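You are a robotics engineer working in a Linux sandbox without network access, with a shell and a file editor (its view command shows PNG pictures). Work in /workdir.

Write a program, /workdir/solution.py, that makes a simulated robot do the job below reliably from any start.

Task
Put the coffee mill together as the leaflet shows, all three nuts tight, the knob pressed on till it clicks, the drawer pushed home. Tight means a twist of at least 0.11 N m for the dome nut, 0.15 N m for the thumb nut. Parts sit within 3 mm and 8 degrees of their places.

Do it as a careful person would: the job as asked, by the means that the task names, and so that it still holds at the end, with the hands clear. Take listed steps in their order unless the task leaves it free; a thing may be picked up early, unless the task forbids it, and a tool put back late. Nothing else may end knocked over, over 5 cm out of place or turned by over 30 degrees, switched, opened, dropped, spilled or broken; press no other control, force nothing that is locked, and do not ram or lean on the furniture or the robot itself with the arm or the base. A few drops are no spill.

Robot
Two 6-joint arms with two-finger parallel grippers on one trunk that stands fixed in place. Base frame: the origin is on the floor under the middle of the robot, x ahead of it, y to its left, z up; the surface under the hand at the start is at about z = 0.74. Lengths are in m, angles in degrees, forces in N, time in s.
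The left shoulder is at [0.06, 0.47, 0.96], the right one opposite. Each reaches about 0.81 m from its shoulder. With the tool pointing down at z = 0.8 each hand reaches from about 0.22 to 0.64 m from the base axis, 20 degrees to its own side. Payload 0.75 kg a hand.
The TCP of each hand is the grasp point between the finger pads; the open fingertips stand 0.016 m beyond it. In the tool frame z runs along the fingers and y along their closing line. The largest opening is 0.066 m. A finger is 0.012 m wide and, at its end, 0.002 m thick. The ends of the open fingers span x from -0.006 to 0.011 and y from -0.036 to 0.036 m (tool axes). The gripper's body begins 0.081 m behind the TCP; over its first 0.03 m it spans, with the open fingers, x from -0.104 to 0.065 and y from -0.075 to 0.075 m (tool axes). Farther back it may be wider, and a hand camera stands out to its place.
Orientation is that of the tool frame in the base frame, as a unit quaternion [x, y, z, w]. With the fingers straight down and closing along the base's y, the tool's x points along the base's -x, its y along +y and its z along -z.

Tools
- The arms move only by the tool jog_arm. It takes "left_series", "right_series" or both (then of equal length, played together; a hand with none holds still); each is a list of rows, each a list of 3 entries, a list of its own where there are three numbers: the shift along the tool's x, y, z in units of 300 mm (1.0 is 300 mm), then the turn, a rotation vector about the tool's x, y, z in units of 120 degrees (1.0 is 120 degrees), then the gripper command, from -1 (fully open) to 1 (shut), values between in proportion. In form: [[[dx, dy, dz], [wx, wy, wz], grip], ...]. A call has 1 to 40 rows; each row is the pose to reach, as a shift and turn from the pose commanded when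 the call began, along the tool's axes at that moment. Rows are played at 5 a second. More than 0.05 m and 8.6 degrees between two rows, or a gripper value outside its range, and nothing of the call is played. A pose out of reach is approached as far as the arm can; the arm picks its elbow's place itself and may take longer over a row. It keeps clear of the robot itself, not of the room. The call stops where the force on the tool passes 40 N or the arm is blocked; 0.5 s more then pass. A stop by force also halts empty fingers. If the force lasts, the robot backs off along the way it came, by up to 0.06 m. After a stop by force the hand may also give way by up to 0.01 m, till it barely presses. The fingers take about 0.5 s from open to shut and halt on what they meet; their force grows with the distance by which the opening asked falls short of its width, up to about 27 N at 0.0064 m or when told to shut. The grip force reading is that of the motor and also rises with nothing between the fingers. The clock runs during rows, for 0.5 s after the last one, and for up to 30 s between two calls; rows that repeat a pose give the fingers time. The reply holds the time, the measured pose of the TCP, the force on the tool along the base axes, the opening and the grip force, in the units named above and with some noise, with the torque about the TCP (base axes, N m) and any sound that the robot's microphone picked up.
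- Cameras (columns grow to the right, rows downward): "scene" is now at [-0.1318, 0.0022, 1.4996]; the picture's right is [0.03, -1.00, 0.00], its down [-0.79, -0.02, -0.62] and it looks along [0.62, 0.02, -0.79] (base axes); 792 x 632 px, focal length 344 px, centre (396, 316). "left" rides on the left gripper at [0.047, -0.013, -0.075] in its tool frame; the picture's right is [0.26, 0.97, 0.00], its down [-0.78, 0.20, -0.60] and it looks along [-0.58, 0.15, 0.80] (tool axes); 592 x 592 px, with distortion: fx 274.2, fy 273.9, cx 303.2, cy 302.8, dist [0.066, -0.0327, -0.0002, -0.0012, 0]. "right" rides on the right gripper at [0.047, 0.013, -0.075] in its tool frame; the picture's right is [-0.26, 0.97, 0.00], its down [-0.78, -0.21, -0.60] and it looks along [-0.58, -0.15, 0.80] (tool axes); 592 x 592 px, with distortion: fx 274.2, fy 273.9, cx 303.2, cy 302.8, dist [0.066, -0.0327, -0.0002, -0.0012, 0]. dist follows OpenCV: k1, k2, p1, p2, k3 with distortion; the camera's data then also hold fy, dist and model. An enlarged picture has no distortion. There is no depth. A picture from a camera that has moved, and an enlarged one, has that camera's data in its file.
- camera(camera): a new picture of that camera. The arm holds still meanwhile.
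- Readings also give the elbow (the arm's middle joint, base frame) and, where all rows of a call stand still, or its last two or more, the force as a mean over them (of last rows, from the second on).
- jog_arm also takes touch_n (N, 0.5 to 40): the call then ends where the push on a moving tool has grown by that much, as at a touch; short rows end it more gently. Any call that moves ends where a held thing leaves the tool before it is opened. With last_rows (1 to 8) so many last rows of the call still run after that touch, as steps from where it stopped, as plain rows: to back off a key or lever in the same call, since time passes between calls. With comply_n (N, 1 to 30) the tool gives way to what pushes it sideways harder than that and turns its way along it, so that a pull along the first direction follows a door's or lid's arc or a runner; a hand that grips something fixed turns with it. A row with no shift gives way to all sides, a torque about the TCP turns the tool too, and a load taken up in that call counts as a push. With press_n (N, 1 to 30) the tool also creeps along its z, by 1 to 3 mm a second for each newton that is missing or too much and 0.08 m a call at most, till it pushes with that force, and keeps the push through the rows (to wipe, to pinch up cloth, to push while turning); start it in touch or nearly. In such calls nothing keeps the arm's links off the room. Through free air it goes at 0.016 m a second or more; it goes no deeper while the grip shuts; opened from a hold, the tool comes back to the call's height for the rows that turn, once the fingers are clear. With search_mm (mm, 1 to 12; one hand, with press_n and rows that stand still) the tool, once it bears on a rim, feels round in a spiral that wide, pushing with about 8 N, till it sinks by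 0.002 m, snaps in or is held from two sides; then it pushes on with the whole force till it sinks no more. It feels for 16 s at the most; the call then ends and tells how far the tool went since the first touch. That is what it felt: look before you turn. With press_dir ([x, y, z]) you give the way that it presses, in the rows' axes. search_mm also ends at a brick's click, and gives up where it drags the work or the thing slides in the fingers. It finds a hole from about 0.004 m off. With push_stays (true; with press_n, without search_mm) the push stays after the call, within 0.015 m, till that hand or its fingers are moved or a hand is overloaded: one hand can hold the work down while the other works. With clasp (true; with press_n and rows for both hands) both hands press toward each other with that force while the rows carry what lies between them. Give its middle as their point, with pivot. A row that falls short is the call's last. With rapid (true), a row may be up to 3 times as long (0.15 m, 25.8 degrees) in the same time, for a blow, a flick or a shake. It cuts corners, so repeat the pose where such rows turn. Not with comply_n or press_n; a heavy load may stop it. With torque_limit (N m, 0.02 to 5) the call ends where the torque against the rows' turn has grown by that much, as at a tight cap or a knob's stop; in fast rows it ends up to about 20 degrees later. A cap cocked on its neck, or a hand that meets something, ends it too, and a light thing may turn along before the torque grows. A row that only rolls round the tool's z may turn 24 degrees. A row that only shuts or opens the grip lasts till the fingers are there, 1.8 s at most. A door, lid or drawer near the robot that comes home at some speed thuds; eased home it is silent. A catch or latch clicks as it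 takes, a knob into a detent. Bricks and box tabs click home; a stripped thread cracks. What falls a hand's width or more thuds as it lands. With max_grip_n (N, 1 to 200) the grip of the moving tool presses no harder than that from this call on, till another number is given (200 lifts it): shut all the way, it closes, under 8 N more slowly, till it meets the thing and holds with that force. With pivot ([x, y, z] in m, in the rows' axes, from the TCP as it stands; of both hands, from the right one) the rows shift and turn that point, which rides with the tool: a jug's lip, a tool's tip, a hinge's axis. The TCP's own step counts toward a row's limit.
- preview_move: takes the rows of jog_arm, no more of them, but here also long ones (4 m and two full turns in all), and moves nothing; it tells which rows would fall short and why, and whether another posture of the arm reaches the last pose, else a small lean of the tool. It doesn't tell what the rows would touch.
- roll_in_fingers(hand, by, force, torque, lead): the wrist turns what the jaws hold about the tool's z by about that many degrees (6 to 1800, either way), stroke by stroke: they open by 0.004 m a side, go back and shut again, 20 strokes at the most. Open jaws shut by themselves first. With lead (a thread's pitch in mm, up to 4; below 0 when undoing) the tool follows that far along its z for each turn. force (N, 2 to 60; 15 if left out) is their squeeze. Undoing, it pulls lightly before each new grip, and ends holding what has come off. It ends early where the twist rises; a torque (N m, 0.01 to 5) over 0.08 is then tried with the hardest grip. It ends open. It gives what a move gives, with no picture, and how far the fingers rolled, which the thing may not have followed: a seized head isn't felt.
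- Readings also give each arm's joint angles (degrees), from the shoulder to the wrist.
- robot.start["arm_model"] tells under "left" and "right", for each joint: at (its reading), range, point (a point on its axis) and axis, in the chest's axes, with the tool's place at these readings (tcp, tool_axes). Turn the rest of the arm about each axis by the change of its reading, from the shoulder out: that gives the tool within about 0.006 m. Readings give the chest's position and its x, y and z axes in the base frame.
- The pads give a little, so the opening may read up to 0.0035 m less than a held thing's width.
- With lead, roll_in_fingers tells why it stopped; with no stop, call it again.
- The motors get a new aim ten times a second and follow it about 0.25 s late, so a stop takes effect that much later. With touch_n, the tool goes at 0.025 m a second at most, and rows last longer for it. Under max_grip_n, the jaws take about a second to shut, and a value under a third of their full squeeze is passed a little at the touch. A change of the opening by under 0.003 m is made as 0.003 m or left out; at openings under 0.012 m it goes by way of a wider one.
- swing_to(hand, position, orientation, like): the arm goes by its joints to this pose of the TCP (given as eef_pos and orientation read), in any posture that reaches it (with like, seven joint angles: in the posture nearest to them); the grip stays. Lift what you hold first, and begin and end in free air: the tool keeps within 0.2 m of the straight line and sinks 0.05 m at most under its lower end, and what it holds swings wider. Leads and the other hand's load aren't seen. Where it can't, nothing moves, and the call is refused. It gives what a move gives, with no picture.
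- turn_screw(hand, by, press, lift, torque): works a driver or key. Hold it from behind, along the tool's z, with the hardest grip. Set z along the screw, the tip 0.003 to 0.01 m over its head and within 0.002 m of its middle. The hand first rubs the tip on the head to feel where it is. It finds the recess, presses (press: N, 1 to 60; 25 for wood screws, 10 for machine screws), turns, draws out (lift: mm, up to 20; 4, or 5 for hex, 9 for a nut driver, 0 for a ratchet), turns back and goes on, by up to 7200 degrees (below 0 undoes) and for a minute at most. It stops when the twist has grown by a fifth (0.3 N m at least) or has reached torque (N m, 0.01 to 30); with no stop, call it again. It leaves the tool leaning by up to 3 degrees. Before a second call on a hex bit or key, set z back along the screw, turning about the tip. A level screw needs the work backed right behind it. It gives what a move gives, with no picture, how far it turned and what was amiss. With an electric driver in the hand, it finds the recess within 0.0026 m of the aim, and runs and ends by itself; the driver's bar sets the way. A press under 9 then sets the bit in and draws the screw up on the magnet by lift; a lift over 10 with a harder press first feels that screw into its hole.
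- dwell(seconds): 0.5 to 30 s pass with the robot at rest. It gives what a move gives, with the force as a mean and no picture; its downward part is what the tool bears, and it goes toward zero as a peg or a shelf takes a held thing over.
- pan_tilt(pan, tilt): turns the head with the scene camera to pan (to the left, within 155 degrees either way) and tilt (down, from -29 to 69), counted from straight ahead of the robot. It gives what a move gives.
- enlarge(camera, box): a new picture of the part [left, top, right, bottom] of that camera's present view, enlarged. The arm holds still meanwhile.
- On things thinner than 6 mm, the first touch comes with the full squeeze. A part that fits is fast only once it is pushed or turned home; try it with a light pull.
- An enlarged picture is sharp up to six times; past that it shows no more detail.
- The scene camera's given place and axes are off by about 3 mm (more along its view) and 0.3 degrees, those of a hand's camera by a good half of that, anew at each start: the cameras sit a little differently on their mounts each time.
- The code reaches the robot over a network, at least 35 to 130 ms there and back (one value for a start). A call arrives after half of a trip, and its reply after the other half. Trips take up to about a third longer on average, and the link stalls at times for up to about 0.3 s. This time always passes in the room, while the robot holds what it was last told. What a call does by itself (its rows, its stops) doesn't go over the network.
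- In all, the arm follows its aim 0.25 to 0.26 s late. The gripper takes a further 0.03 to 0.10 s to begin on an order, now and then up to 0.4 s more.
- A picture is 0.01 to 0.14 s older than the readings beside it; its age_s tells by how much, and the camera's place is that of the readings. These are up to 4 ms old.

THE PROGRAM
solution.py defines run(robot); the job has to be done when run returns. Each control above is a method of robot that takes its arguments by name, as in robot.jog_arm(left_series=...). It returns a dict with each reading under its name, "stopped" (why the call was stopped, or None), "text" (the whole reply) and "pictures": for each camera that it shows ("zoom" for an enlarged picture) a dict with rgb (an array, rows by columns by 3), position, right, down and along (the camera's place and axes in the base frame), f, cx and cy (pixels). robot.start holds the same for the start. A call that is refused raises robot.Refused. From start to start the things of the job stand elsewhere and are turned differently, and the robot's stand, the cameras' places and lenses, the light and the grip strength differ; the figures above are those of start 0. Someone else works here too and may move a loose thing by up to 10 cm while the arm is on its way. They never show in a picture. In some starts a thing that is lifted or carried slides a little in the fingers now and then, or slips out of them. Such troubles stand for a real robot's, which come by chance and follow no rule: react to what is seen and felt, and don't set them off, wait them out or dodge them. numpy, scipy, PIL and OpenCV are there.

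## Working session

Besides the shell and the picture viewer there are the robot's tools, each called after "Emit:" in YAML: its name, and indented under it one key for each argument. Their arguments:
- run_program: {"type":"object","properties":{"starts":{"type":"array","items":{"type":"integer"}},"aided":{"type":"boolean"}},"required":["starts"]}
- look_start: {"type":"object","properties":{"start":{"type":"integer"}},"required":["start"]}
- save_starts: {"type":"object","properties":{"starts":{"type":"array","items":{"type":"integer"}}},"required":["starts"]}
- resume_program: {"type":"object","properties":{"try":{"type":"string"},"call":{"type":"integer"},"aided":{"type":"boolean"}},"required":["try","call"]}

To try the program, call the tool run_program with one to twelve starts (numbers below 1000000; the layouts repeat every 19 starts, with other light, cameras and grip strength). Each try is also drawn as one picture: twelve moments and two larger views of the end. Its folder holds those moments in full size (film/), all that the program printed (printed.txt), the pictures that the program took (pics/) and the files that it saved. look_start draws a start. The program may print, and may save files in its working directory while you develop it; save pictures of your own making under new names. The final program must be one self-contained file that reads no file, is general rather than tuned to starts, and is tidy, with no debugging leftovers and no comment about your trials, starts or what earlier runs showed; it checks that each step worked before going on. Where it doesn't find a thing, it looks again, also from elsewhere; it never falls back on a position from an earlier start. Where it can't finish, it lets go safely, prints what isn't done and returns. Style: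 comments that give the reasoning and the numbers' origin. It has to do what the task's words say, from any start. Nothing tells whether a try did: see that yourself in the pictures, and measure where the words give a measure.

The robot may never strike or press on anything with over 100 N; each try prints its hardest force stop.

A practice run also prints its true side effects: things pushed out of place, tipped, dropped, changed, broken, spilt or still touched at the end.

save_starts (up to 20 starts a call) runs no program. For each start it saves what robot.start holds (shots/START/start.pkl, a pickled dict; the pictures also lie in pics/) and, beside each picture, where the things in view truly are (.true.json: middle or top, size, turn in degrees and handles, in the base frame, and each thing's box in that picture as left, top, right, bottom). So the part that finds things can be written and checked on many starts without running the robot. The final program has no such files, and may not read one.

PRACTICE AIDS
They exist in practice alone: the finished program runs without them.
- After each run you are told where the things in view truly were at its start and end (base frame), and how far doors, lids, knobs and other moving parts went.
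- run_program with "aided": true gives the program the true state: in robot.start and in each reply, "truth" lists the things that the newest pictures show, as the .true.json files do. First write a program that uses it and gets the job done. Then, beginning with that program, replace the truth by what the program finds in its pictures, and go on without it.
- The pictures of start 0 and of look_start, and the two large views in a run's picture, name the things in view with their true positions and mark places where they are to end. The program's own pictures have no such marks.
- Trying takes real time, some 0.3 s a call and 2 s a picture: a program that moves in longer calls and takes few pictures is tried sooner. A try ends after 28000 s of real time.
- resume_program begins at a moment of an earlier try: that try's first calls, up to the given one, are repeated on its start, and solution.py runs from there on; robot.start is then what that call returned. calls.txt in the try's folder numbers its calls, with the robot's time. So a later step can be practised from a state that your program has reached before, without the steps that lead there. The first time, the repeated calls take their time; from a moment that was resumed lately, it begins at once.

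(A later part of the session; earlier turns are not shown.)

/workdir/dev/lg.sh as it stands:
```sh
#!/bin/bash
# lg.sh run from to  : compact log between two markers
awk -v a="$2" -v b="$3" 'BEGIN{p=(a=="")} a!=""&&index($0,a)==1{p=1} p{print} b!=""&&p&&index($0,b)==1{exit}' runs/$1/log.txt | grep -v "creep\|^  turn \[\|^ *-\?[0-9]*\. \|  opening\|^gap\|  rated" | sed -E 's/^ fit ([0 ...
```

```bash
cd /workdir; bash dev/lg.sh 040_start10 "=== s08" "" 170 | cut -c1-170 | grep -v "^hand" | head -230
```

```text
=== s08 at call 518 t 903.4 cpu 101
plan spring left 2.35 tilt 20 20
F66 c520 t910 
F67 c523 t913 
pick spring left miss [0.2 0.2 0.6] [-0. 0.1 -0.4]
F68 c531 t920 
F69 c531 t920 
F70 c534 t925 case:0.99(178)/0.98(125) thumb:0.94(47)/0.89(158) thumb:0.00(0)/0.00(0) 
gate [ 0.3 0.5 -0.1]
left 2.1 [ 1.7 -6.3 12.9]
F71 c555 t943 case:1.00(141)/0.00(0) thumb:0.60(5)/0.54(13) thumb:0.00(0)/0.00(0) 
height spring [-0.6 0.7 2.7] 4.5 0
F72 c560 t949 case:0.99(161)/1.00(18) thumb:0.85(39)/1.00(20) thumb:0.00(0)/0.00(0) 
 TRUE spring [ 0. 0. 127.] yaw -123 tilt 0 | mine [ 0.4 -0.3 130.3] -90 
height spring [-0.3 0.3 2.1] 3.1 0
=== s09 at call 560 t 949.4 cpu 111
plan collar right 1.11 tilt 0 0
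F73 c563 t959 collar:0.84(266)
F74 c566 t962 collar:0.87(253)
pick collar right miss [ 0.6 -0.7 0.9] [0.2 0.1 0.4]
F75 c575 t970 collar:0.88(226)
F76 c578 t974 case:0.98(210)/0.00(1) collar:0.95(153)/0.87(227) thumb:0.91(69)/0.93(14) thumb:0.84(77)/0.00(0) 
gate [ 0.7 -0.1 -0.9]
left 0.3 [3.5 4.2 7.7]
F77 c600 t993 case:0.97(180)/1.00(6) collar:0.95(138)/0.83(205) thumb:0.82(99)/0.00(0) thumb:0.91(118)/0.00(0) 
height collar [ 0.6 -0. -1. ] 0.4 0
F78 c605 t999 case:0.96(240)/1.00(20) collar:0.97(125)/0.83(242) thumb:0.89(80)/0.00(0) thumb:0.79(90)/0.00(0) 
 TRUE collar [ 0. 0. 143.] yaw 9 tilt 0 | mine [ -0.7 0.3 144.7] -119 
height collar [ 0.2 -0.1 0.5] 0.1 0
=== s10 at call 605 t 999.5 cpu 120
F79 c608 t1004 case:0.96(395)/1.00(36) collar:0.90(111)/0.81(250) thumb:0.91(76)/0.00(0) thumb:0.83(84)/0.00(0) 
 TRUE cone burr [ 0.6 -0.8 60. ] yaw 28 tilt 0 | mine [-0.2 -0.3 61.2] -153 
plan crank right 0.6 tilt 10 10
F80 c611 t1010 crank:0.93(400)
F81 c614 t1012 crank:0.84(400)
pick crank right miss [1.5 2.1 0.5] [-0.4 0.2 0.2]
F82 c622 t1020 crank:0.84(368)
F83 c625 t1024 case:0.97(198)/1.00(94) crank:0.93(215)/0.84(372) collar:0.97(117)/0.75(263) thumb:0.94(86)/1.00(8) thumb:0.79(76)/0.84(176) 
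gate [ 0.1 0.5 -1.1]
left 3.9 [ 2.5 1.8 10.4]
F84 c649 t1044 case:0.98(170)/1.00(34) crank:0.92(211)/0.80(372) collar:0.91(81)/0.80(128) thumb:0.95(125)/0.00(0) thumb:0.84(96)/0.65(96) 
height crank [-0.1 -0.6 3.3] 0.8 0
F85 c654 t1052 case:0.98(195)/1.00(47) crank:0.97(224)/0.84(399) collar:0.83(94)/0.75(115) thumb:0.89(97)/0.00(0) thumb:0.88(82)/1.00(44) 
 TRUE crank [ 0.8 -2.8 143. ] yaw -62 tilt 8 | mine [ -0.1 -1.4 154.5] -62 
height crank [0.3 0. 1.2] 6.5 0
=== s11 at call 654 t 1052.1 cpu 133
plan dome nut right 0.67 tilt 10 10
F86 c656 t1059 dome:0.90(348)
F87 c659 t1061 dome:0.90(345)
pick dome nut right miss [ 0.8 -0.8 -1.3] [0.1 0.2 0.2]
F88 c667 t1069 dome:0.85(277)
F89 c670 t1073 case:0.93(207)/1.00(60) crank:0.93(102)/0.86(249) collar:0.95(84)/0.62(197) dome:0.96(118)/0.91(277) thumb:0.91(80)/0.00(0) thumb:0.85(81)/0.00(0) 
gate [ 0.2 -0. -1.5]
left 0.8 [2.5 3.5 7. ]
F90 c685 t1087 case:0.94(167)/1.00(4) crank:0.92(49)/0.96(114) collar:0.94(86)/0.77(159) dome:0.96(117)/0.90(275) thumb:0.92(97)/0.00(0) thumb:0.82(96)/0.00(0) 
height dome nut [0.1 0.6 6.6] 0.6 0
F91 c690 t1095 case:0.90(250)/1.00(22) crank:0.95(141)/0.94(171) collar:0.96(78)/0.70(100) dome:0.94(124)/0.91(345) thumb:0.94(79)/0.00(0) thumb:0.88(80)/0.00(0) 
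 TRUE dome nut [ 1.1 -3. 169. ] yaw 24 tilt 2 | mine [ -0.3 -2. 170.3] -107 
height dome nut [0.1 0.5 7. ] 0.5 0
=== dome_on at call 690 t 1095.1 cpu 146
hold 3.5 right 240 -75 70 0.015
F92 c693 t1102 case:0.97(229)/1.00(33) crank:0.92(78)/0.92(109) collar:0.83(66)/0.74(141) dome:0.91(122)/0.88(345) thumb:0.89(61)/0.00(0) thumb:0.90(84)/0.00(0) 
 TRUE dome nut [ 1.1 -3. 169. ] yaw 24 tilt 2 | mine [ -0.2 -1.9 170.5] -107 
height dome nut [-0. 0.3 7.2] 0.0 0
crank seen 0 12 11
crank seen 0 126 0
F93 c703 t1112 case:0.99(135)/0.08(13) crank:0.95(314)/0.82(57) collar:0.91(70)/0.68(25) dome:0.98(162)/0.81(340) thumb:1.00(11)/1.00(53) thumb:0.78(103)/0.00(0) 
 TRUE dome nut [ 1.1 -3. 169. ] yaw 24 tilt 2 | mine [ -0.1 -1.8 170.5] -107 
height dome nut [-0. 0. 7.1] 0.0 0
crank left 15
turn 0.01 idle 0.0 22.7 [ -9.6 -13.5 -8.3] 7
crank seen 345 13 12
crank seen 348 110 0
F94 c712 t1124 case:0.99(148)/1.00(22) crank:0.93(257)/0.73(71) collar:0.88(69)/0.59(29) dome:0.94(154)/0.86(337) thumb:0.85(20)/0.69(86) thumb:0.78(104)/0.00(0) 
 TRUE dome nut [ 1.1 -3. 169. ] yaw 12 tilt 2 | mine [ -0. -1.7 170.4] -119 
height dome nut [0.1 0. 6.9] 0.0 0
crank left 3
F95 c714 t1136 case:0.82(171) crank:0.91(191) collar:0.95(44) dome:0.86(21) thumb:0.91(67) thumb:0.87(39) 
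height dome nut [0.1 0. 6.9] 0.0 0
turn 0.01 idle -0.01 30.7 [ 2.8 4.1 -2. ] -44
turn -0.01 idle -0.01 30.9 [10.8 15.4 2.3] -43
turn -0.04 idle -0.04 30.8 [7.3 9.3 1.6] -43
F96 c733 t1182 case:0.99(221)/1.00(8) crank:0.84(146)/0.73(98) collar:0.91(75)/0.75(64) dome:0.96(151)/0.89(340) thumb:0.90(88)/0.00(0) thumb:0.87(89)/0.00(0) 
 TRUE dome nut [ 0.5 -2.2 167. ] yaw -74 tilt 1 | mine [ -0.1 -1.5 168.3] -123 
height dome nut [0.3 0.1 5. ] 0.0 0
turn -0.02 idle -0.04 31.0 [7.4 9.7 4.7] -43
turn 0.05 idle -0.03 31.1 [-5.3 -8.5 -2.3] -43
turn 0.01 idle -0.03 31.4 [ -8.4 -11.3 -3.3] -43
F97 c744 t1222 case:0.97(224)/1.00(7) crank:0.94(145)/0.61(101) collar:0.92(78)/0.76(59) dome:0.96(152)/0.90(339) thumb:0.98(91)/0.00(0) thumb:0.88(92)/0.00(0) 
 TRUE dome nut [ 1.1 -3. 165. ] yaw -129 tilt 2 | mine [ -0.1 -2.3 166.6] -124 
height dome nut [0.2 0.1 3.3] 0.0 0
turn -0.0 idle -0.03 31.4 [-3.7 -6.1 -1.1] -43
turn -0.02 idle -0.04 31.4 [-2.4 -3.9 -0.7] -43
turn -0.03 idle -0.0 30.7 [2.8 3.1 2.4] -43
F98 c755 t1268 case:0.97(225)/1.00(8) crank:0.72(141)/0.74(104) collar:0.94(79)/0.75(48) dome:0.98(150)/0.89(332) thumb:0.89(92)/0.00(0) thumb:0.85(93)/0.00(0) 
 TRUE dome nut [ 0.5 -2.2 163. ] yaw 115 tilt 2 | mine [ 0.2 -2. 164.9] -125 
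height dome nut [-0. 0.1 1.6] 0.0 0
 [757 jog_arm] stopped in row 15 (right hand): the torque grew by the amount asked; the commanded pose is now the measured one stopped in row 15 (right hand): the torque 
turn inf idle -0.02 21.8 [4.3 7. 5.2] -14
F99 c761 t1279 case:0.98(193)/1.00(11) crank:0.76(45)/0.57(82) collar:0.89(90)/0.64(70) dome:0.97(150)/0.90(338) thumb:0.93(42)/0.00(0) thumb:0.86(103)/0.00(0) 
 TRUE dome nut [ 0.5 -2.2 163. ] yaw 106 tilt 2 | mine [ 0.2 -1.9 164.9] -119 
height dome nut [-0.1 0.1 1.7] 0.0 0
 [763 jog_arm] stopped in row 14 (right hand): the torque grew by the amount asked; the commanded pose is now the measured one stopped in row 14 (right hand): the torque 
turn inf idle -0.0 22.4 [12. 18. 9.3] -15
turn 0.15 idle -0.02 23.0 [ 0. -0.9 0.8] 43
 [770 jog_arm] stopped in row 9 (right hand): the torque grew by the amount asked; the commanded pose is now the measured one stopped in row 9 (right hand): the torque gr
turn inf idle -0.01 22.6 [-4. -7. -1.5] -30
F100 c774 t1310 case:0.97(202)/1.00(7) crank:0.59(136)/0.77(124) collar:0.87(92)/0.55(83) dome:0.96(149)/0.88(334) thumb:0.91(86)/0.00(0) thumb:0.83(96)/0.00(0) 
 TRUE dome nut [ 0.5 -2.2 163. ] yaw 18 tilt 2 | mine [ 0.1 -1.9 164.9] -125 
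height dome nut [-0.1 0. 1.7] 0.0 0
crank seen 0 19 7
crank seen 0 77 -8
F101 c782 t1324 case:0.99(155)/1.00(28) crank:0.54(225)/0.54(74) collar:0.86(73)/0.40(47) dome:0.96(150)/0.86(335) thumb:0.85(41)/0.94(140) thumb:0.80(102)/0.00(0) 
 TRUE dome nut [ 0.5 -2.2 163. ] yaw 19 tilt 2 | mine [ 0.2 -1.6 165. ] -126 
height dome nut [-0.1 -0. 1.8] 0.0 0
crank left -80
turn -0.07 idle -0.03 23.3 [-1.9 -2.6 0.6] -40
crank seen 78 103 6
F102 c789 t1336 case:0.99(207)/1.00(26) crank:0.73(338)/0.48(56) collar:0.86(63)/0.72(57) dome:0.95(153)/0.84(337) thumb:1.00(5)/0.00(0) thumb:0.86(86)/0.00(0) 
 TRUE dome nut [ 2. -0.9 163. ] yaw 98 tilt 1 | mine [ 1.2 -0.4 164.8] -46 
height dome nut [ 0. -0.2 1.5] 0.0 0
crank left 0
=== s12 at call 792 t 1343.7 cpu 186
plan knob right 4.08 tilt 42 40
F103 c794 t1348 knob:0.91(399)
F104 c797 t1351 knob:0.86(399)
pick knob right miss [-1.3 -1.4 0.8] [ 0.1 -0.2 0.3]
F105 c806 t1360 knob:0.89(391)
F106 c810 t1371 case:1.00(16)/1.00(4) knob:0.73(199)/0.87(390) crank:0.92(321)/0.49(331) collar:0.78(36)/0.00(0) dome:0.98(206)/0.00(0) thumb:0.00(0)/0.00(0) thumb:0.75(6
gate [ 0.8 -0.7 -2.8]
left 16.5 [-0.2 11.9 15.1]
F107 c843 t1398 case:0.96(25)/1.00(17) knob:0.76(199)/0.86(390) crank:0.84(334)/0.67(294) collar:0.99(67)/0.00(0) dome:0.95(128)/0.00(0) thumb:0.00(0)/0.00(0) thumb:0.77(
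height knob [ 0.9 -1.8 16.6] 0.1 0
 [844 jog_arm] stopped in row 6 (right hand): it sank and bears again, or is held from two sides; the commanded pose is now the measured one the right tool went since the
F108 c848 t1419 case:0.93(54)/0.80(15) knob:0.10(115)/0.05(262) crank:0.41(330)/0.20(222) collar:0.49(55)/0.00(0) dome:0.68(31)/0.00(0) thumb:0.00(0)/0.00(0) thumb:0.82(1
F109 c849 t1419 knob:0.05(307)
F110 c849 t1419 knob:0.18(217)
Trouble: the knob has slipped in the fingers.
F111 c853 t1429 knob:0.21(377)
F112 c853 t1429 knob:0.23(375)
down 0.6639767729073043
Trouble: no hand can take the knob to its place.
Trouble: no hand can take the knob to its place.
Not done: the knob pressed on, the drawer pushed home.
```

```bash
cd /workdir; wc -l src/*; ls dev; ls runs | tail -20
```

```text
   117 src/a_geom.py
   121 src/b_shape.py
   237 src/c_vision.py
   157 src/d_parts.py
   269 src/e_arm.py
   292 src/f_bench.py
   177 src/g_survey.py
   258 src/h_hands.py
   164 src/i_spot.py
   355 src/j_mill.py
   195 src/k_nuts.py
    93 src/l_run.py
  2435 total
base.py
blob.py
build.sh
caseP.pkl
d1.py
d2.py
dry.sh
e1.py
e2.py
e3.py
e4.py
e5.pkl
e5.py
e6.py
e7.py
e8.py
e9.py
ed.py
f1.pkl
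f1.py
f2.py
f3.py
f4.pkl
f4.py
f5.py
f6.py
f7.py
f8.py
f9.py
g1.py
g2.py
h1.py
h2.py
hooks.py
i1.py
lg.sh
m.py
m0.png
m1.png
mont.py
old
p1.py
resume.py
rf.py
sv.py
t.py
t_drawer.py
t_full.py
viz.py
x1.py
x2.py
x3.py
x4.py
x5.py
x6.py
x7.py
z0.pkl
035_start2
035_start3
035_start8
036_start4
036_start5
036_start6
036_start7
037_start1
037_start3
037_start5
037_start6
038_start1
038_start10
038_start5
038_start6
039_start17
040_start1
040_start10
040_start17
040_start18
```

```bash
cd /workdir; cat src/a_geom* src/d_parts*
```

```text
from collections import namedtuple
from copy import copy
from functools import partial
from itertools import combinations, product

import cv2
import numpy as np
from scipy.optimize import least_squares
from scipy.spatial import ConvexHull, KDTree
from scipy.spatial.transform import Rotation

MM = 0.001
DEG = np.pi / 180
UP = np.array([0.0, 0.0, 1.0])
TABLE = 0.74  # the height of the work surface, as the task gives it


class Trouble(Exception):
    """A step went wrong in a way that another look and another try may mend."""


# ---------------------------------------------------------------- geometry

def rot(vector):
    """Rotation matrix of a rotation vector."""
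    return cv2.Rodrigues(np.asarray(vector, float))[0]


def rotvec(matrix):
    return Rotation.from_matrix(matrix[:3, :3]).as_rotvec()


def about(axis, angles):
    """Rotation matrices about the axis with that number, for any array of angles."""
    i, j = (axis + 1) % 3, (axis + 2) % 3
    out = np.zeros(np.shape(angles) + (3, 3))
    out[..., axis, axis] = 1
    out[..., i, i] = out[..., j, j] = np.cos(angles)
    out[..., j, i] = np.sin(angles)
    out[..., i, j] = -out[..., j, i]
    return out


def pose(rotation=None, position=(0, 0, 0)):
    out = np.eye(4)
    if rotation is not None:
        out[:3, :3] = rotation[:3, :3]
    out[:3, 3] = position
    return out


def shift(x=0.0, y=0.0, z=0.0):
    return pose(None, (x, y, z))


def spin(x=0.0, y=0.0, z=0.0):
    return pose(rot((x, y, z)))


def standing(x, y, z, yaw=0.0):
    return pose(rot((0, 0, yaw)), (x, y, z))


def inv(p):
    return pose(p[:3, :3].T, -p[:3, :3].T @ p[:3, 3])


def carry(p, points):
    return np.asarray(points) @ p[:3, :3].T + p[:3, 3]


def nudged(p, six, pivot=None):
    """The pose shifted, and turned about the pivot or its own origin, along the outer axes."""
    turn = rot(six[3:6])
    pivot = p[:3, 3] if pivot is None else pivot
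    return pose(turn @ p[:3, :3], turn @ (p[:3, 3] - pivot) + pivot + six[:3])


def offset(a, b):
    """The six numbers that nudge pose a into pose b."""
    return np.r_[b[:3, 3] - a[:3, 3], rotvec(b[:3, :3] @ a[:3, :3].T)]


def between(a, b, count):
    """Evenly spaced poses after a, up to b."""
    step = offset(a, b) / count
    return [nudged(a, step * (k + 1)) for k in range(count)]


def twins(p, period):
    """The poses that come to the same for a thing with that period about its z; 0 is for a round one."""
    return [p @ spin(z=angle) for angle in np.arange(0, 2 * np.pi - 1e-6, period or 15 * DEG)]


def norm(v):
    return float(np.linalg.norm(v))


def unit(v):
    return np.asarray(v, float) / max(norm(v), 1e-12)


def wrap(angle, period=2 * np.pi):
    return (angle + period / 2) % period - period / 2


def yaw_of(p):
    return float(np.arctan2(p[1, 0] - p[0, 1], p[0, 0] + p[1, 1]))


def lean_of(p):
    """Angle between a pose's z axis and the outer one."""
    return np.arccos(np.clip(p[..., 2, 2], -1, 1))


def upright(p):
    return lean_of(p) < 30 * DEG


# ---------------------------------------------------------------- the parts and the hand
# All sizes were measured by fitting these models to close pictures. Each part's origin is the
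# middle of its underside as it sits in the mill.

def with_opening(s):
    return s.line((-29, -62, 11), (-29, -62, 45.3)).line((-29, -62, 45.3), (29, -62, 45.3)).line((29, -62, 45.3), (29, -62, 11))


def case_shape():
    """x runs along the studs; the drawer's opening faces -y."""
    s = Shape(1.5).rectangle(-86, 86, -66, 66, 80).rectangle(-86, 86, -66, 66, 72.5)
    s.rectangle(-23.6, 23.6, -23.6, 23.6, 80).rectangle(-16, 16, -16, 16, 72).circle(10.3, 72.3)
    s.rectangle(-87.6, 87.6, -67.4, 67.4, 6.5).block(-87.6, 87.6, -67.4, 67.4, 0, 6.5)
    with_opening(s).block(-82, 82, -62, 62, 6.5, 72)
    for side in (-1, 1):
        s.block(23.6 * side, 86 * side, -66, 66, 72.5, 80).block(-25, 25, 23.6 * side, 66 * side, 72.5, 80)
        s.drum(3, 80, 3, 92, (70 * side, 0), (True, False)).circle(2.1, 93, (70 * side, 0))
        s.line((82 * side, -62, 8), (82 * side, -62, 72)).line((82 * side, 62, 8), (82 * side, 62, 72))
    return s


def cone_shape():
    s = Shape(0.7).drum(4, 0, 4, 12, rims=(True, False)).drum(13.9, 14.8, 6.85, 32.2).drum(3.95, 32.2, 3.95, 92.6)
    return s.block(-2.7, 2.7, -2.7, 2.7, 92.6, 102.7).drum(2.5, 103, 2.5, 111, rims=(False, False)).circle(1.6, 112)


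def square_shape():
    """The square on the cone burr's shaft. Only the crank cares how it is turned."""
    s = Shape(0.3)
    for a, b in product((-1, 1), repeat=2):
        s.line((2.8 * a, 0, 103), (2.8 * a, 2.4 * b, 103)).line((0, 2.8 * a, 103), (2.4 * b, 2.8 * a, 103))
        s.line((2.65 * a, 2.65 * b, 93.5), (2.65 * a, 2.65 * b, 102))
        s.line((2.8 * a, 0, 92.6), (2.8 * a, 2.4 * b, 92.6)).line((0, 2.8 * a, 92.6), (2.4 * b, 2.8 * a, 92.6))
    return s.block(-2.7, 2.7, -2.7, 2.7, 92.6, 102.7).solid([(x, y, z) for x, y in product((-1.8, 1.8), repeat=2) for z in (103, 112)])


def hopper_shape():
    """x runs along the ears, y along the bridge that carries the middle ring."""
    s = Shape(1.0).drum(25, 0, 25, 14, rims=(True, False)).drum(25, 14, 41, 38, rims=(False, True), wall=3.5)
    s.circle(37.5, 38).drum(11, 29, 11, 38, rims=(False, True)).circle(7.7, 38)
    for a, b in product((-1, 1), repeat=2):
        s.line((3.2 * a, 11 * b, 38), (3.2 * a, 36 * b, 38))
        s.line((24 * a, 10.5 * b, 3), (81 * a, 10.5 * b, 3)).line((24 * a, 10.5 * b, 0), (81 * a, 10.5 * b, 0))
        s.line((81 * a, 0, 3), (81 * a, 10.5 * b, 3))
    s.circle(4, 3, (70, 0)).circle(4, 3, (-70, 0))
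    return s.block(-81, 81, -10.5, 10.5, 0, 3).block(-3.2, 3.2, -36, 36, 33, 38)


def crank_shape():
    """x runs from the hub to the pin."""
    s = Shape(0.7).box(-8.8, 8.8, -8.8, 8.8, 0, 10).rectangle(-3.5, 3.5, -3.5, 3.5, 10)
    s.box(8.8, 65, -5.3, 5.3, 0, 8).drum(8.7, 0, 8.7, 10, (72, 0))
    return s.drum(3.3, 10, 3.3, 23.5, (72, 0), (True, False)).circle(2.4, 25, (72, 0))


def drawer_shape():
    """The origin is under the back of the front panel; the box runs along +y."""
    s = Shape(1.0).rectangle(-28.3, 28.3, 0, 86.5, 0).rectangle(-28.3, 28.3, 0, 86.5, 33).rectangle(-24.3, 24.3, 0, 82.5, 33)
    s.block(-28.3, 28.3, 0, 86.5, 0, 4).block(-28.3, 28.3, 82.5, 86.5, 0, 33)
    for side in (-1, 1):
        s.block(24.3 * side, 28.3 * side, 0, 86.5, 0, 33)
        s.line((28.3 * side, 0, 0), (28.3 * side, 0, 33)).line((28.3 * side, 86.5, 0), (28.3 * side, 86.5, 33))
    return s.box(-33, 33, -7.4, 0, 0, 40).block(-9, 9, -25, -7.4, 11, 29)


def knob_shape():
    s = Shape().drum(11, 0, 11, 14.4).drum(11, 14.4, 13.5, 18.8, rims=(False, True))
    return s.drum(13.5, 18.8, 14, 29, rims=(False, True)).drum(14, 29, 9, 34, rims=(False, True))


def finger_shape():
    """The finger on the tool's +y side, with y counted from its pad."""
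    s = Shape(1.0).line((7.3, 0, 15.6), (-0.9, -0.1, 15.3)).line((-0.9, -0.1, 15.3), (-24.8, 6.5, -50.5))
    s.line((8.2, 3.2, 15.5), (16.4, 19.7, -24))
    s.solid([*product((-6, 11), (0, 3), (16,)), *product((-16, 17), (1, 20), (-24,)),
             *product((-27, 25), (6, 27), (-58,))])
    return s.block(-27, 25, 2, 30, -81, -58)


SQUARE = square_shape()
OPENING = with_opening(Shape(1.5))
FINGER = finger_shape()
# The gripper's body as the task gives it, the hand camera before it and the wrist behind it.
HAND = Shape().block(-104, 65, -75, 75, -111, -81).block(32, 66, -28, 28, -81, -61).block(-104, 50, -50, 50, -230, -111)
FOREARM = Shape().block(-35, 35, -35, 35, -30, 310)  # from the elbow along z
PAD = np.array([2, 0, 11]) * MM  # the middle of the fingers' last centimetre
TIPS = np.array([2, 0, 16]) * MM

ALL_ROUND = range(0, 360, 15)
TILTS = (-30, -15, 0, 10, 20, 30, 40, 48)  # beyond 48 degrees the gripper's body meets the table
Grip = namedtuple("Grip", "tool width")


def grips(site, width, turns=ALL_ROUND, tilts=TILTS, pad=PAD):
    """Tool poses in a part's frame that put the pads on both sides of site (mm). The closing line is
    level: along y, turned about z. The fingers point down, tilted about that line. With the usual
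    tilts the site is raised, so that the fingertips stay as high as they are when upright."""
    found = []
    for turn, tilt in product(turns, tilts):
        tool = spin(z=turn * DEG) @ spin(y=np.pi - tilt * DEG) @ shift(*-pad)
        dip = -carry(tool, FINGER.corners)[:, 2].min() - 5 * MM if tilts is TILTS else 0
        found.append(Grip(shift(*np.array(site) * MM + dip * UP) @ tool, width * MM))
    return found


class Kind:
    """A sort of thing. period is the turn about z after which it is the same again, 0 if it is round.
    mark = (colour, radius, point) names a patch of colour by which it is first spotted. leans are the
    turns about y, from upright, in which it can rest on the table. holds are its grips when it stands
    upright, lying_holds those when it does not."""

    def __init__(self, name, shape, period, mark, holds=(), leans=(0,), lying_holds=()):
        self.name, self.shape, self.period = name, shape, period * DEG
        self.colour, self.patch, self.mark = mark[0], mark[1] * MM, np.array(mark[2]) * MM
        self.grips, self.lying_grips = holds, lying_holds
        rests = [spin(y=lean * DEG) for lean in leans]
        self.rests = [shift(z=-carry(rest, shape.corners)[:, 2].min()) @ rest for rest in rests]

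    def grips_at(self, p):
        return self.grips if upright(p) else self.lying_grips or self.grips


def all_sides(height, width):
    """Grips for a part that lies on its side or on its head, with the closing line along its y."""
    return grips((0, 0, height), width, (0, 180), range(-180, 180, 10))


# The case is held between the wall of its recess and the long edge of its top.
CASE = Kind("case", case_shape(), 360, ("brown", 45, (0, 0, 80)),
            [grip for y in (-44.8, 44.8) for grip in grips((0, y, 79), 42.4, (0, 180))])
CONE = Kind("cone burr", cone_shape(), 0, ("dull", 10, (0, 0, 20)),
            grips((0, 0, 50), 7.9, tilts=range(-60, 91, 10)), (0, 96.5), all_sides(50, 7.9))
RING = Kind("ring burr", Shape(0.7).box(-23, 23, -23, 23, 0, 8).drum(20, 8, 20, 22).circle(16.4, 22), 90,
            ("grey", 20, (0, 0, 14)), grips((0, 0, 16), 40), (0, 102, 180), all_sides(4, 46))
HOPPER = Kind("hopper", hopper_shape(), 180, ("brown", 30, (0, 0, 25)),
              grips((0, 0, 34), 22, (60, 75, 90, 105, 120, 240, 255, 270, 285, 300)))
# A nut is turned about the tool's z, so it has to be held on that axis.
ON_AXIS = PAD * [0, 1, 1]
THUMB_NUT = Kind("thumb nut", Shape().drum(7.2, 0, 7.2, 8, rims=(True, False)).drum(10.45, 8, 10.45, 22).circle(4.1, 22), 0,
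                 ("brass", 8, (0, 0, 17)), grips((0, 0, 16), 20.9, pad=ON_AXIS), (0, 90, 180), all_sides(14, 20.9))
BUSH = Kind("bush", Shape().drum(6.9, 0, 6.9, 9, rims=(True, False)).drum(11, 9, 11, 18).circle(5.05, 18), 0,
            ("brass", 8, (0, 0, 15)), grips((0, 0, 15), 22), (0, 90, 180), all_sides(13, 22))
SPRING = Kind("spring", Shape().drum(7.4, 0.8, 7.4, 14.2).circle(4.5, 14.2), 0,
              ("grey", 6, (0, 0, 9)), grips((0, 0, 9), 14.8), (0, 90), all_sides(8, 14.8))
COLLAR = Kind("collar", Shape(rough=0.5).drum(15.55, 0, 15.55, 9).circle(5, 9), 0, ("black", 12, (0, 0, 6)), grips((0, 0, 7), 31.4))
CRANK = Kind("crank", crank_shape(), 360, ("black", 25, (36, 0, 5)), grips((0, 0, 7), 17.6, (0, 180)))
DOME_NUT = Kind("dome nut", Shape().drum(12, 0, 12, 9.5).drum(12, 9.5, 11, 13, rims=(False, True)).block(-4, 4, -4, 4, 13, 15),
                0, ("grey", 9, (0, 0, 13)), grips((0, 0, 7.5), 24, pad=ON_AXIS), (0, 90, 180), all_sides(6, 24))
KNOB = Kind("knob", knob_shape(), 0, ("red", 12, (0, 0, 19)), grips((0, 0, 25), 27.8), (0, 82, 180), all_sides(24, 27.8))
DRAWER = Kind("drawer", drawer_shape(), 360, ("brown", 16, (0, -4, 33)),
              grips((0, 24, 25), 56.6, (90, 270)) + grips((0, -3.7, 36), 7.4, (0, 180)))
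# What only stands in the way: the block that the parts came on, with its pegs, and the leaflet on its stand.
BLOCK = Kind("parts block", Shape(1.5).box(-70, 70, -24, 24, 0, 14).block(-60, 60, -5, 5, 14, 24), 180, ("grey", 35, (0, 0, 14)))
LEAFLET = Kind("leaflet", Shape(4).loop((-210, -97, 1), (210, -97, 1), (210, 44, 263), (-210, 44, 263))
               .solid([(x, *yz) for x in (-210, 210) for yz in ((-97, 0), (44, 263), (96, 0))]), 360, ("grey", 110, (0, -25, 130)))
```

```bash
cd /workdir; cat src/b_shape.py src/c_vision.py
```

```text
# ---------------------------------------------------------------- shapes

class Shape:
    """Model of a thing: the edges that a camera sees, and convex solids that tell what it hides
    and what it would bump into. The builders take millimetres; everything is kept in metres.
    step is the spacing of the edge points; rough is how far knurls stray from the edges."""

    def __init__(self, step=0.5, rough=0.0):
        self.step, self.rough = step, rough * MM
        self.points, self.tangents = np.zeros((0, 3)), np.zeros((0, 3))
        self.frusta, self.solids, self.lumps = [], [], []
        self.corners, self.skin = np.zeros((0, 3)), np.zeros((0, 3))

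    def _add(self, points, tangents):
        self.points = np.vstack([self.points, points * MM])
        self.tangents = np.vstack([self.tangents, tangents])
        return self

    def line(self, a, b):
        a, b = np.array(a, float), np.array(b, float)
        n = max(2, int(norm(b - a) / self.step))
        t = (np.arange(n)[:, None] + 0.5) / n
        return self._add(a + t * (b - a), np.tile(unit(b - a), (n, 1)))

    def loop(self, *corners):
        for a, b in zip(corners, corners[1:] + corners[:1]):
            self.line(a, b)
        return self

    def rectangle(self, x0, x1, y0, y1, z):
        return self.loop((x0, y0, z), (x1, y0, z), (x1, y1, z), (x0, y1, z))

    def circle(self, radius, z, at=(0, 0)):
        a = np.linspace(0, 2 * np.pi, max(16, int(2 * np.pi * radius / self.step)), endpoint=False)
        ring = np.c_[at[0] + radius * np.cos(a), at[1] + radius * np.sin(a), np.full_like(a, z)]
        return self._add(ring, np.c_[-np.sin(a), np.cos(a), 0 * a])

    def solid(self, corners):
        corners = np.array(corners, float) * MM
        hull = ConvexHull(corners)
        self.solids.append(np.unique(hull.equations.round(6), axis=0))
        self.lumps.append(corners)
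        self.corners = np.vstack([self.corners, corners])
        self.low, self.high = self.corners.min(0), self.corners.max(0)
        self.middle = (self.low + self.high) / 2
        self.radius = np.linalg.norm(self.corners - self.middle, axis=1).max()
        # Points 6 mm apart on all edges are dense enough not to miss the 8 mm shaft.
        edges = {pair for face in hull.simplices for pair in combinations(sorted(face), 2)}
        skin = np.vstack([self.skin, *(np.linspace(corners[a], corners[b], int(norm(corners[a] - corners[b]) / 0.006) + 2)
                                       for a, b in edges)])
        self.skin = skin[np.unique((skin / 0.003).round(), axis=0, return_index=True)[1]]
        return self

    def block(self, x0, x1, y0, y1, z0, z1):
        return self.solid(list(product((x0, x1), (y0, y1), (z0, z1))))

    def box(self, x0, x1, y0, y1, z0, z1):
        self.rectangle(x0, x1, y0, y1, z0).rectangle(x0, x1, y0, y1, z1)
        for x, y in product((x0, x1), (y0, y1)):
            self.line((x, y, z0), (x, y, z1))
        return self.block(x0, x1, y0, y1, z0, z1)

    def drum(self, r0, z0, r1, z1, at=(0, 0), rims=(True, True), wall=None):
        """A cylinder or a cut cone about a line along z; hollow if it has a wall."""
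        for radius, z, drawn in ((r0, z0, rims[0]), (r1, z1, rims[1])):
            if drawn:
                self.circle(radius, z, at)
        self.frusta.append(np.array([r0, z0, r1, z1, *at]) * MM)
        angles = np.linspace(0, 2 * np.pi, 17)
        for sector in zip(angles, angles[1:]) if wall else [angles[1:]]:
            self.solid([(at[0] + (r - inset) * np.cos(a), at[1] + (r - inset) * np.sin(a), z)
                        for r, z in ((r0, z0), (r1, z1)) for a in sector for inset in {0, wall or 0}])
        return self

    def outline(self, eye):
        """Points and tangents of the edges, with the flanks of round parts as seen from eye."""
        points, tangents = [self.points], [self.tangents]
        for r0, z0, r1, z1, x, y in self.frusta:
            dx, dy = eye[0] - x, eye[1] - y
            cosine = (r0 + (r1 - r0) * (eye[2] - z0) / (z1 - z0)) / max(np.hypot(dx, dy), 1e-9)
            if abs(cosine) < 1:
                n = max(2, int((z1 - z0) / (self.step * MM)))
                t = (np.arange(n)[:, None] + 0.5) / n
                for a in np.arctan2(dy, dx) + np.array([-1, 1]) * np.arccos(cosine):
                    low = np.array([x + r0 * np.cos(a), y + r0 * np.sin(a), z0])
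                    high = np.array([x + r1 * np.cos(a), y + r1 * np.sin(a), z1])
                    points.append(low + t * (high - low))
                    tangents.append(np.tile(unit(high - low), (n, 1)))
        return np.vstack(points), np.vstack(tangents)

    def hides(self, eye, points, margin=-0.15 * MM):
        """Which points lie behind one of the solids, grown by margin, as seen from eye."""
        rays = points - eye
        nearest = np.clip(rays @ (self.middle - eye) / (rays ** 2).sum(1), 0, 1)[:, None] * rays + eye
        unsure = np.flatnonzero(np.linalg.norm(nearest - self.middle, axis=1) < self.radius + abs(margin))
        hidden = np.zeros(len(points), bool)
        for planes in self.solids if len(unsure) else []:
            rate = rays[unsure] @ planes[:, :3].T
            t = (margin - planes[:, :3] @ eye - planes[:, 3]) / np.where(np.abs(rate) < 1e-12, 1e-12, rate)
            enter, leave = np.where(rate < 0, t, 0).max(1), np.where(rate > -1e-12, t, 1).min(1)
            hidden[unsure] |= enter < np.minimum(leave, 1)
        return hidden

    def distance(self, points, enough):
        """How far the nearest of the points is from the solids, up to enough; below 0 inside."""
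        points = points[((points > self.low - max(enough, 0)) & (points < self.high + max(enough, 0))).all(1)]
        if not len(points):
            return enough
        return min(enough, *((points @ planes[:, :3].T + planes[:, 3]).max(1).min() for planes in self.solids))


def gap_between(pieces, others, enough):
    """The least distance between two lists of (shape, pose), up to enough."""
    least = enough
    for (a, at), (b, bt) in product(pieces, others):
        if norm(carry(at, a.middle) - carry(bt, b.middle)) < a.radius + b.radius + least:
            least = b.distance(carry(inv(bt) @ at, a.skin), least)
            least = a.distance(carry(inv(at) @ bt, b.skin), least)
    return least


# ---------------------------------------------------------------- pictures

FIELD = np.array([[0.15, -0.7], [1.0, 0.8]])  # corners of the area in which things are sought


class Picture:
    """A picture without distortion. given is the camera's pose as told, pose as it is believed to be."""

    def __init__(self, data):
        self.rgb = np.ascontiguousarray(data["rgb"])
        self.f, self.centre = data["f"], np.array([data["cx"], data["cy"]], float)
        if data.get("dist") is not None:
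            lens = np.array([[self.f, 0, self.centre[0]], [0, data["fy"], self.centre[1]], [0, 0, 1]])
            ideal = np.array([[self.f, 0, self.centre[0]], [0, self.f, self.centre[1]], [0, 0, 1]])
            self.rgb = cv2.undistort(self.rgb, lens, np.array(data["dist"]), None, ideal)
        # The given centre counts from the picture's corner, array indices from the first pixel's middle.
        self.centre = self.centre - 0.5
        axes = np.array([data["right"], data["down"], data["along"]]).T
        self.pose = self.given = pose(Rotation.from_matrix(axes).as_matrix(), data["position"])
        self.size = np.array(self.rgb.shape[1::-1])
        self.fingers, self._slopes, self._maps = [], None, None

    def pixels(self, points):
        """Pixels of points that are given in the camera's frame."""
        return self.f * points[..., :2] / np.maximum(points[..., 2:], 1e-3) + self.centre

    def rays(self, pixels):
        flat = (np.asarray(pixels, float) - self.centre) / self.f
        return np.concatenate([flat, np.ones_like(flat[..., :1])], -1)

    def around(self, point, radius, size):
        """The part of the picture round a point, shrunk if need be so that radius is size pixels."""
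        point = carry(inv(self.pose), point)
        reach = self.f * radius / point[2]
        low, high = (np.clip(self.pixels(point) + side * (1.8 * reach + 12), [0, 0], self.size).astype(int) for side in (-1, 1))
        return self.part(low, high, min(size / reach, 1))

    def coarse(self, point, detail):
        """The picture, shrunk if need be so that a detail of that size at a point is 2 pixels at most."""
        scale = 2 * norm(point - self.pose[:3, 3]) / max(self.f * detail, 1e-9)
        return self.part(np.zeros(2, int), self.size, scale) if scale < 1 else self

    def part(self, low, high, scale):
        part = copy(self)
        part.rgb = cv2.resize(self.rgb[low[1]:high[1], low[0]:high[0]], None, fx=scale, fy=scale, interpolation=cv2.INTER_AREA)
        part.f, part.centre = self.f * scale, (self.centre - low + 0.5) * scale - 0.5
        part.size, part._slopes, part._maps = np.array(part.rgb.shape[1::-1]), None, None
        return part

    def colours(self):
        """A mask for each of the parts' colours. The light is evened out on the table's wood first.
        Hues are in degrees; the limits lie between those that the materials show."""
        def split(rgb):
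            hue, saturation, value = cv2.split(cv2.cvtColor(rgb, cv2.COLOR_RGB2HSV))
            return (hue + 60) % 360 - 60, saturation, value

        smooth = cv2.GaussianBlur(self.rgb.astype(np.float32), (0, 0), 1.0)
        h, s, v = split(smooth)
        wood = (h > 28) & (h < 46) & (s > 0.35) & (s < 0.75) & (v > 80)
        if wood.mean() > 0.02:
            h, s, v = split(smooth * (np.float32([150, 115, 68]) / np.median(smooth[wood], 0)))
        return {"dull": (s * v < 0.72 * cv2.blur(s * v, (81, 81))) | (v < 0.8 * cv2.blur(v, (81, 81))),
                "wood": (h > 30) & (h < 44) & (s > 0.38) & (s < 0.8) & (v > 70),
                "black": (v < 65) & (s * v < 22),
                "grey": ((s < 0.3) | (h > 160) & (h < 240)) & (v > 65),
                "red": (h > -20) & (h < 14) & (s > 0.5) & (v > 50),
                "brown": (h > 8) & (h < 29) & (s > 0.3) & (s * v > 22) & (v > 45),
                "brass": (h > 35) & (h < 58) & (s > 0.62) & (s * v > 95)}

    def covered(self, pieces):
        """Mask of the pixels that show the pieces, given as (shape, pose)."""
        mask = np.zeros(self.rgb.shape[:2], np.uint8)
        for shape, at in pieces:
            for corners in (carry(inv(self.pose) @ at, lump) for lump in shape.lumps):
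                if (corners[:, 2] > 0.005).sum() > 2:
                    cv2.fillConvexPoly(mask, cv2.convexHull(self.pixels(corners[corners[:, 2] > 0.005]).astype(np.int32)), 1)
        return mask

    def from_above(self, mask, height, cell):
        """A mask as it maps onto a level plane, in cells of that size; rows count along x from FIELD's corner."""
        plane = (inv(self.pose) @ shift(*FIELD[0], height))[:3, [1, 0, 3]] * [cell, cell, 1]
        lens = np.array([[self.f, 0, self.centre[0]], [0, self.f, self.centre[1]], [0, 0, 1]])
        size = tuple(int(n) for n in np.ptp(FIELD, axis=0)[::-1] / cell)
        flat = cv2.warpPerspective(mask.astype(np.float32), lens @ plane, size, flags=cv2.INTER_LINEAR | cv2.WARP_INVERSE_MAP)
        return flat * (plane[2, 0] * np.arange(size[0]) + plane[2, 1] * np.arange(size[1])[:, None] + plane[2, 2] > 0.02)

    def slopes(self):
        """Colour gradients along x and y, in units of the picture's grain."""
        if self._slopes is None:
            # A logarithm makes an edge in the shade count like one in the light.
            smooth = np.log(cv2.GaussianBlur(self.rgb.astype(np.float32), (0, 0), 1.0) + 25)
            grey = smooth.mean(2, keepdims=True)
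            smooth = grey + 1.5 * (smooth - grey)
            gx, gy = cv2.Scharr(smooth, -1, 1, 0) / 32, cv2.Scharr(smooth, -1, 0, 1) / 32
            grain = max(np.median(np.sqrt((gx ** 2 + gy ** 2).sum(2))), 0.004)
            self._slopes = gx / grain, gy / grain
        return self._slopes

    def edge_maps(self, blur):
        """For eight directions, how surely an edge with that normal runs near each pixel."""
        if self._maps is None:
            gx, gy = self.slopes()
            across = [np.sqrt(((gx * np.cos(a) + gy * np.sin(a)) ** 2).sum(2))
                      for a in np.arange(8, dtype=np.float32) * np.pi / 8]
            net = [np.maximum(across[k] - 1.2 * across[(k + 4) % 8] - 0.7, 0) for k in range(8)]
            self._maps = {0: np.array([n / (n + 3) for n in net], np.float32)}
        if blur not in self._maps:
            disc = cv2.getStructuringElement(cv2.MORPH_ELLIPSE, (2 * (blur // 2) + 1,) * 2)
            self._maps[blur] = np.array([cv2.GaussianBlur(cv2.dilate(m, disc), (0, 0), blur / 2)
                                         for m in self._maps[0]])
        return self._maps[blur]

    def profiles(self, pixels, normals, reach):
        """Edge strength along each normal, in half pixels from -reach to reach."""
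        along = np.arange(-reach, reach + 0.25, 0.5)
        tangents = normals[:, ::-1] * [-1, 1]
        total = 0
        for side in (-2, 0, 2):
            at = (pixels + side * tangents)[:, None] + along[None, :, None] * normals[:, None]
            at = at.astype(np.float32)
            gx, gy = (cv2.remap(g, at[..., 0], at[..., 1], cv2.INTER_LINEAR) for g in self.slopes())
            total = total + gx * normals[:, None, :1] + gy * normals[:, None, 1:]
        return along, np.sqrt((total ** 2).sum(2)) / 3


# ---------------------------------------------------------------- fitting

NONE = np.zeros(1)  # for a sight without unknowns


class Sight:
    """One shape in one picture. place(x) gives the shape's pose in the camera's frame for the
    unknowns x; screens lists (shape, place, margin) of the things that may hide it."""

    def __init__(self, picture, shape, place, screens=(), solid=True):
        self.picture, self.shape, self.place = picture, shape, place
        self.screens = [(shape, place, -0.15 * MM)] * solid + list(screens)
        self.support = 0.0

    def sample(self, x, most=400):
        """Choose the edge points that are in view for the unknowns x."""
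        here = self.place(x)
        points, tangents = self.shape.outline(inv(here)[:3, 3])
        seen = carry(here, points)
        pixels = self.picture.pixels(seen)
        keep = (seen[:, 2] > 0.02) & (pixels > 4).all(1) & (pixels < self.picture.size - 5).all(1)
        for shape, place, margin in self.screens:
            back = inv(place(x))
            keep[keep] = ~shape.hides(back[:3, 3], carry(back, seen[keep]), margin)
        index = np.flatnonzero(keep)
        # Points closer than 3 px tell the same thing twice.
        length = np.linalg.norm(self.picture.pixels(carry(here, points[index] + tangents[index] * MM))
                                - pixels[index], axis=1) * self.shape.step
        spacing = max(3.0, length.sum() / most)
        count = np.floor(np.cumsum(np.minimum(length / spacing, 1)) + 1e-6)
        index = index[np.diff(count, prepend=0) > 0]
        self.points, self.tangents = points[index], tangents[index]

    def likeness(self, x, blur, moves=np.zeros((1, 2))):
        """How well the chosen points lie on the picture's edges, for each move of them in pixels."""
        pixels, normals, _ = self.linearise(x, np.zeros((1, len(x))))
        at = np.clip(np.rint(pixels + moves[:, None]).astype(int), 0, self.picture.size - 1)
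        return self.picture.edge_maps(blur)[direction_bins(normals), at[..., 1], at[..., 0]].sum(1) / max(len(pixels), 8)

    def linearise(self, x, steps):
        """Pixels, normals, and the pixels' change for each of the steps of the unknowns."""
        here = self.place(x)
        pixels = self.picture.pixels(carry(here, self.points))
        along = self.picture.pixels(carry(here, self.points + self.tangents * 1e-4)) - pixels
        normals = along[:, ::-1] * [1, -1] / (np.linalg.norm(along, axis=1, keepdims=True) + 1e-12)
        rates = [self.picture.pixels(carry(self.place(x + 0.01 * step), self.points)) - pixels
                 for step in steps]
        return pixels, normals, np.stack(rates, -1) * 100


def direction_bins(normals):
    return np.round(np.arctan2(normals[:, 1], normals[:, 0]) / (np.pi / 8)).astype(int) % 8


def search(sights, x, steps, tries=3000):
    """Coarse fit: draw guesses some steps around x, keep those whose edges meet the picture's, draw closer."""
    rng = np.random.default_rng(0)
    parts = []
    for sight in sights:
        sight.sample(x, 150)
        if len(sight.points):
            pixels, normals, rates = sight.linearise(x, steps)
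            parts.append((sight.picture, pixels, direction_bins(normals), rates.astype(np.float32)))
    if not parts:
        return x
    moment = sum(np.einsum("nik,nil->kl", r, r) for *_, r in parts) / sum(len(r) for *_, r in parts)
    guesses = rng.normal(size=(tries, len(steps))) * 1.2
    first = np.sqrt(np.trace(moment)) / 5
    for blur in [b for b in (16, 8, 4) if b <= 1.5 * first] + [2, 2, 0]:
        score = -0.004 * (guesses ** 2).sum(1)
        for picture, pixels, bins, rates in parts:
            at = np.rint(pixels + np.einsum("nik,gk->gni", rates, guesses.astype(np.float32))).astype(int)
            at = np.clip(at, 0, picture.size - 1)
            score += picture.edge_maps(blur)[bins, at[..., 1], at[..., 0]].sum(1) / sum(len(p[1]) for p in parts)
        best = guesses[np.argsort(-score)[:tries // 30]]
        # New guesses move the edges by about half the blur, and far more in ways that hardly move them.
        scatter = np.linalg.inv(moment * len(steps) / max(blur * 0.7, 1.2) ** 2 + np.eye(len(steps)) * 4)
        guesses = np.repeat(best, 30, 0)
        guesses[np.arange(len(guesses)) % 30 > 0] += rng.multivariate_normal(
            np.zeros(len(steps)), scatter, len(best) * 29, method="cholesky")
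    return x + best[0] @ steps


def refine(sights, x, spread, reaches=(5, 4, 3, 2, 2, 1.5)):
    """Fine fit: pull each edge point to the likeliest edge on its normal, by robust least squares.
    Returns the unknowns and their covariance, and leaves in each sight the share of its
    points that found an edge."""
    for reach in reaches:
        matrix, vector = np.eye(len(x)), -x / spread
        for sight in sights:
            sight.sample(x)
            sight.support = 0.0
            if len(sight.points) < 4:
                continue
            pixels, normals, rates = sight.linearise(x, np.diag(spread))
            along, strength = sight.picture.profiles(pixels, normals, 2 * reach)
            left, middle, right = strength[:, :-2], strength[:, 1:-1], strength[:, 2:]
            merit = np.where((middle >= left) & (middle > right), np.maximum(middle - 1.2, 0), 0)
            merit = merit / (merit + 3) * np.exp(-0.5 * (along[1:-1] / reach) ** 2)
            pick = (np.arange(len(merit)), merit.argmax(1))
            bend = np.minimum(left[pick] - 2 * middle[pick] + right[pick], -1e-6)
            error = along[1:-1][pick[1]] + np.clip(0.25 * (left[pick] - right[pick]) / bend, -0.3, 0.3)
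            weight = merit[pick] / (1 + (2 * error / reach) ** 2)
            sight.support = float(np.mean((merit[pick] > 0.15) & (np.abs(error) < 2)))
            # Neighbours err alike, so a point counts as a measure good to only about 3 px.
            rows = np.einsum("ni,nik->nk", normals, rates) / 3
            matrix += rows.T @ (rows * weight[:, None])
            vector += rows.T @ (weight * error / 3)
        x = x + np.linalg.solve(matrix, vector) * spread
    return x, np.linalg.inv(matrix) * np.outer(spread, spread)
```

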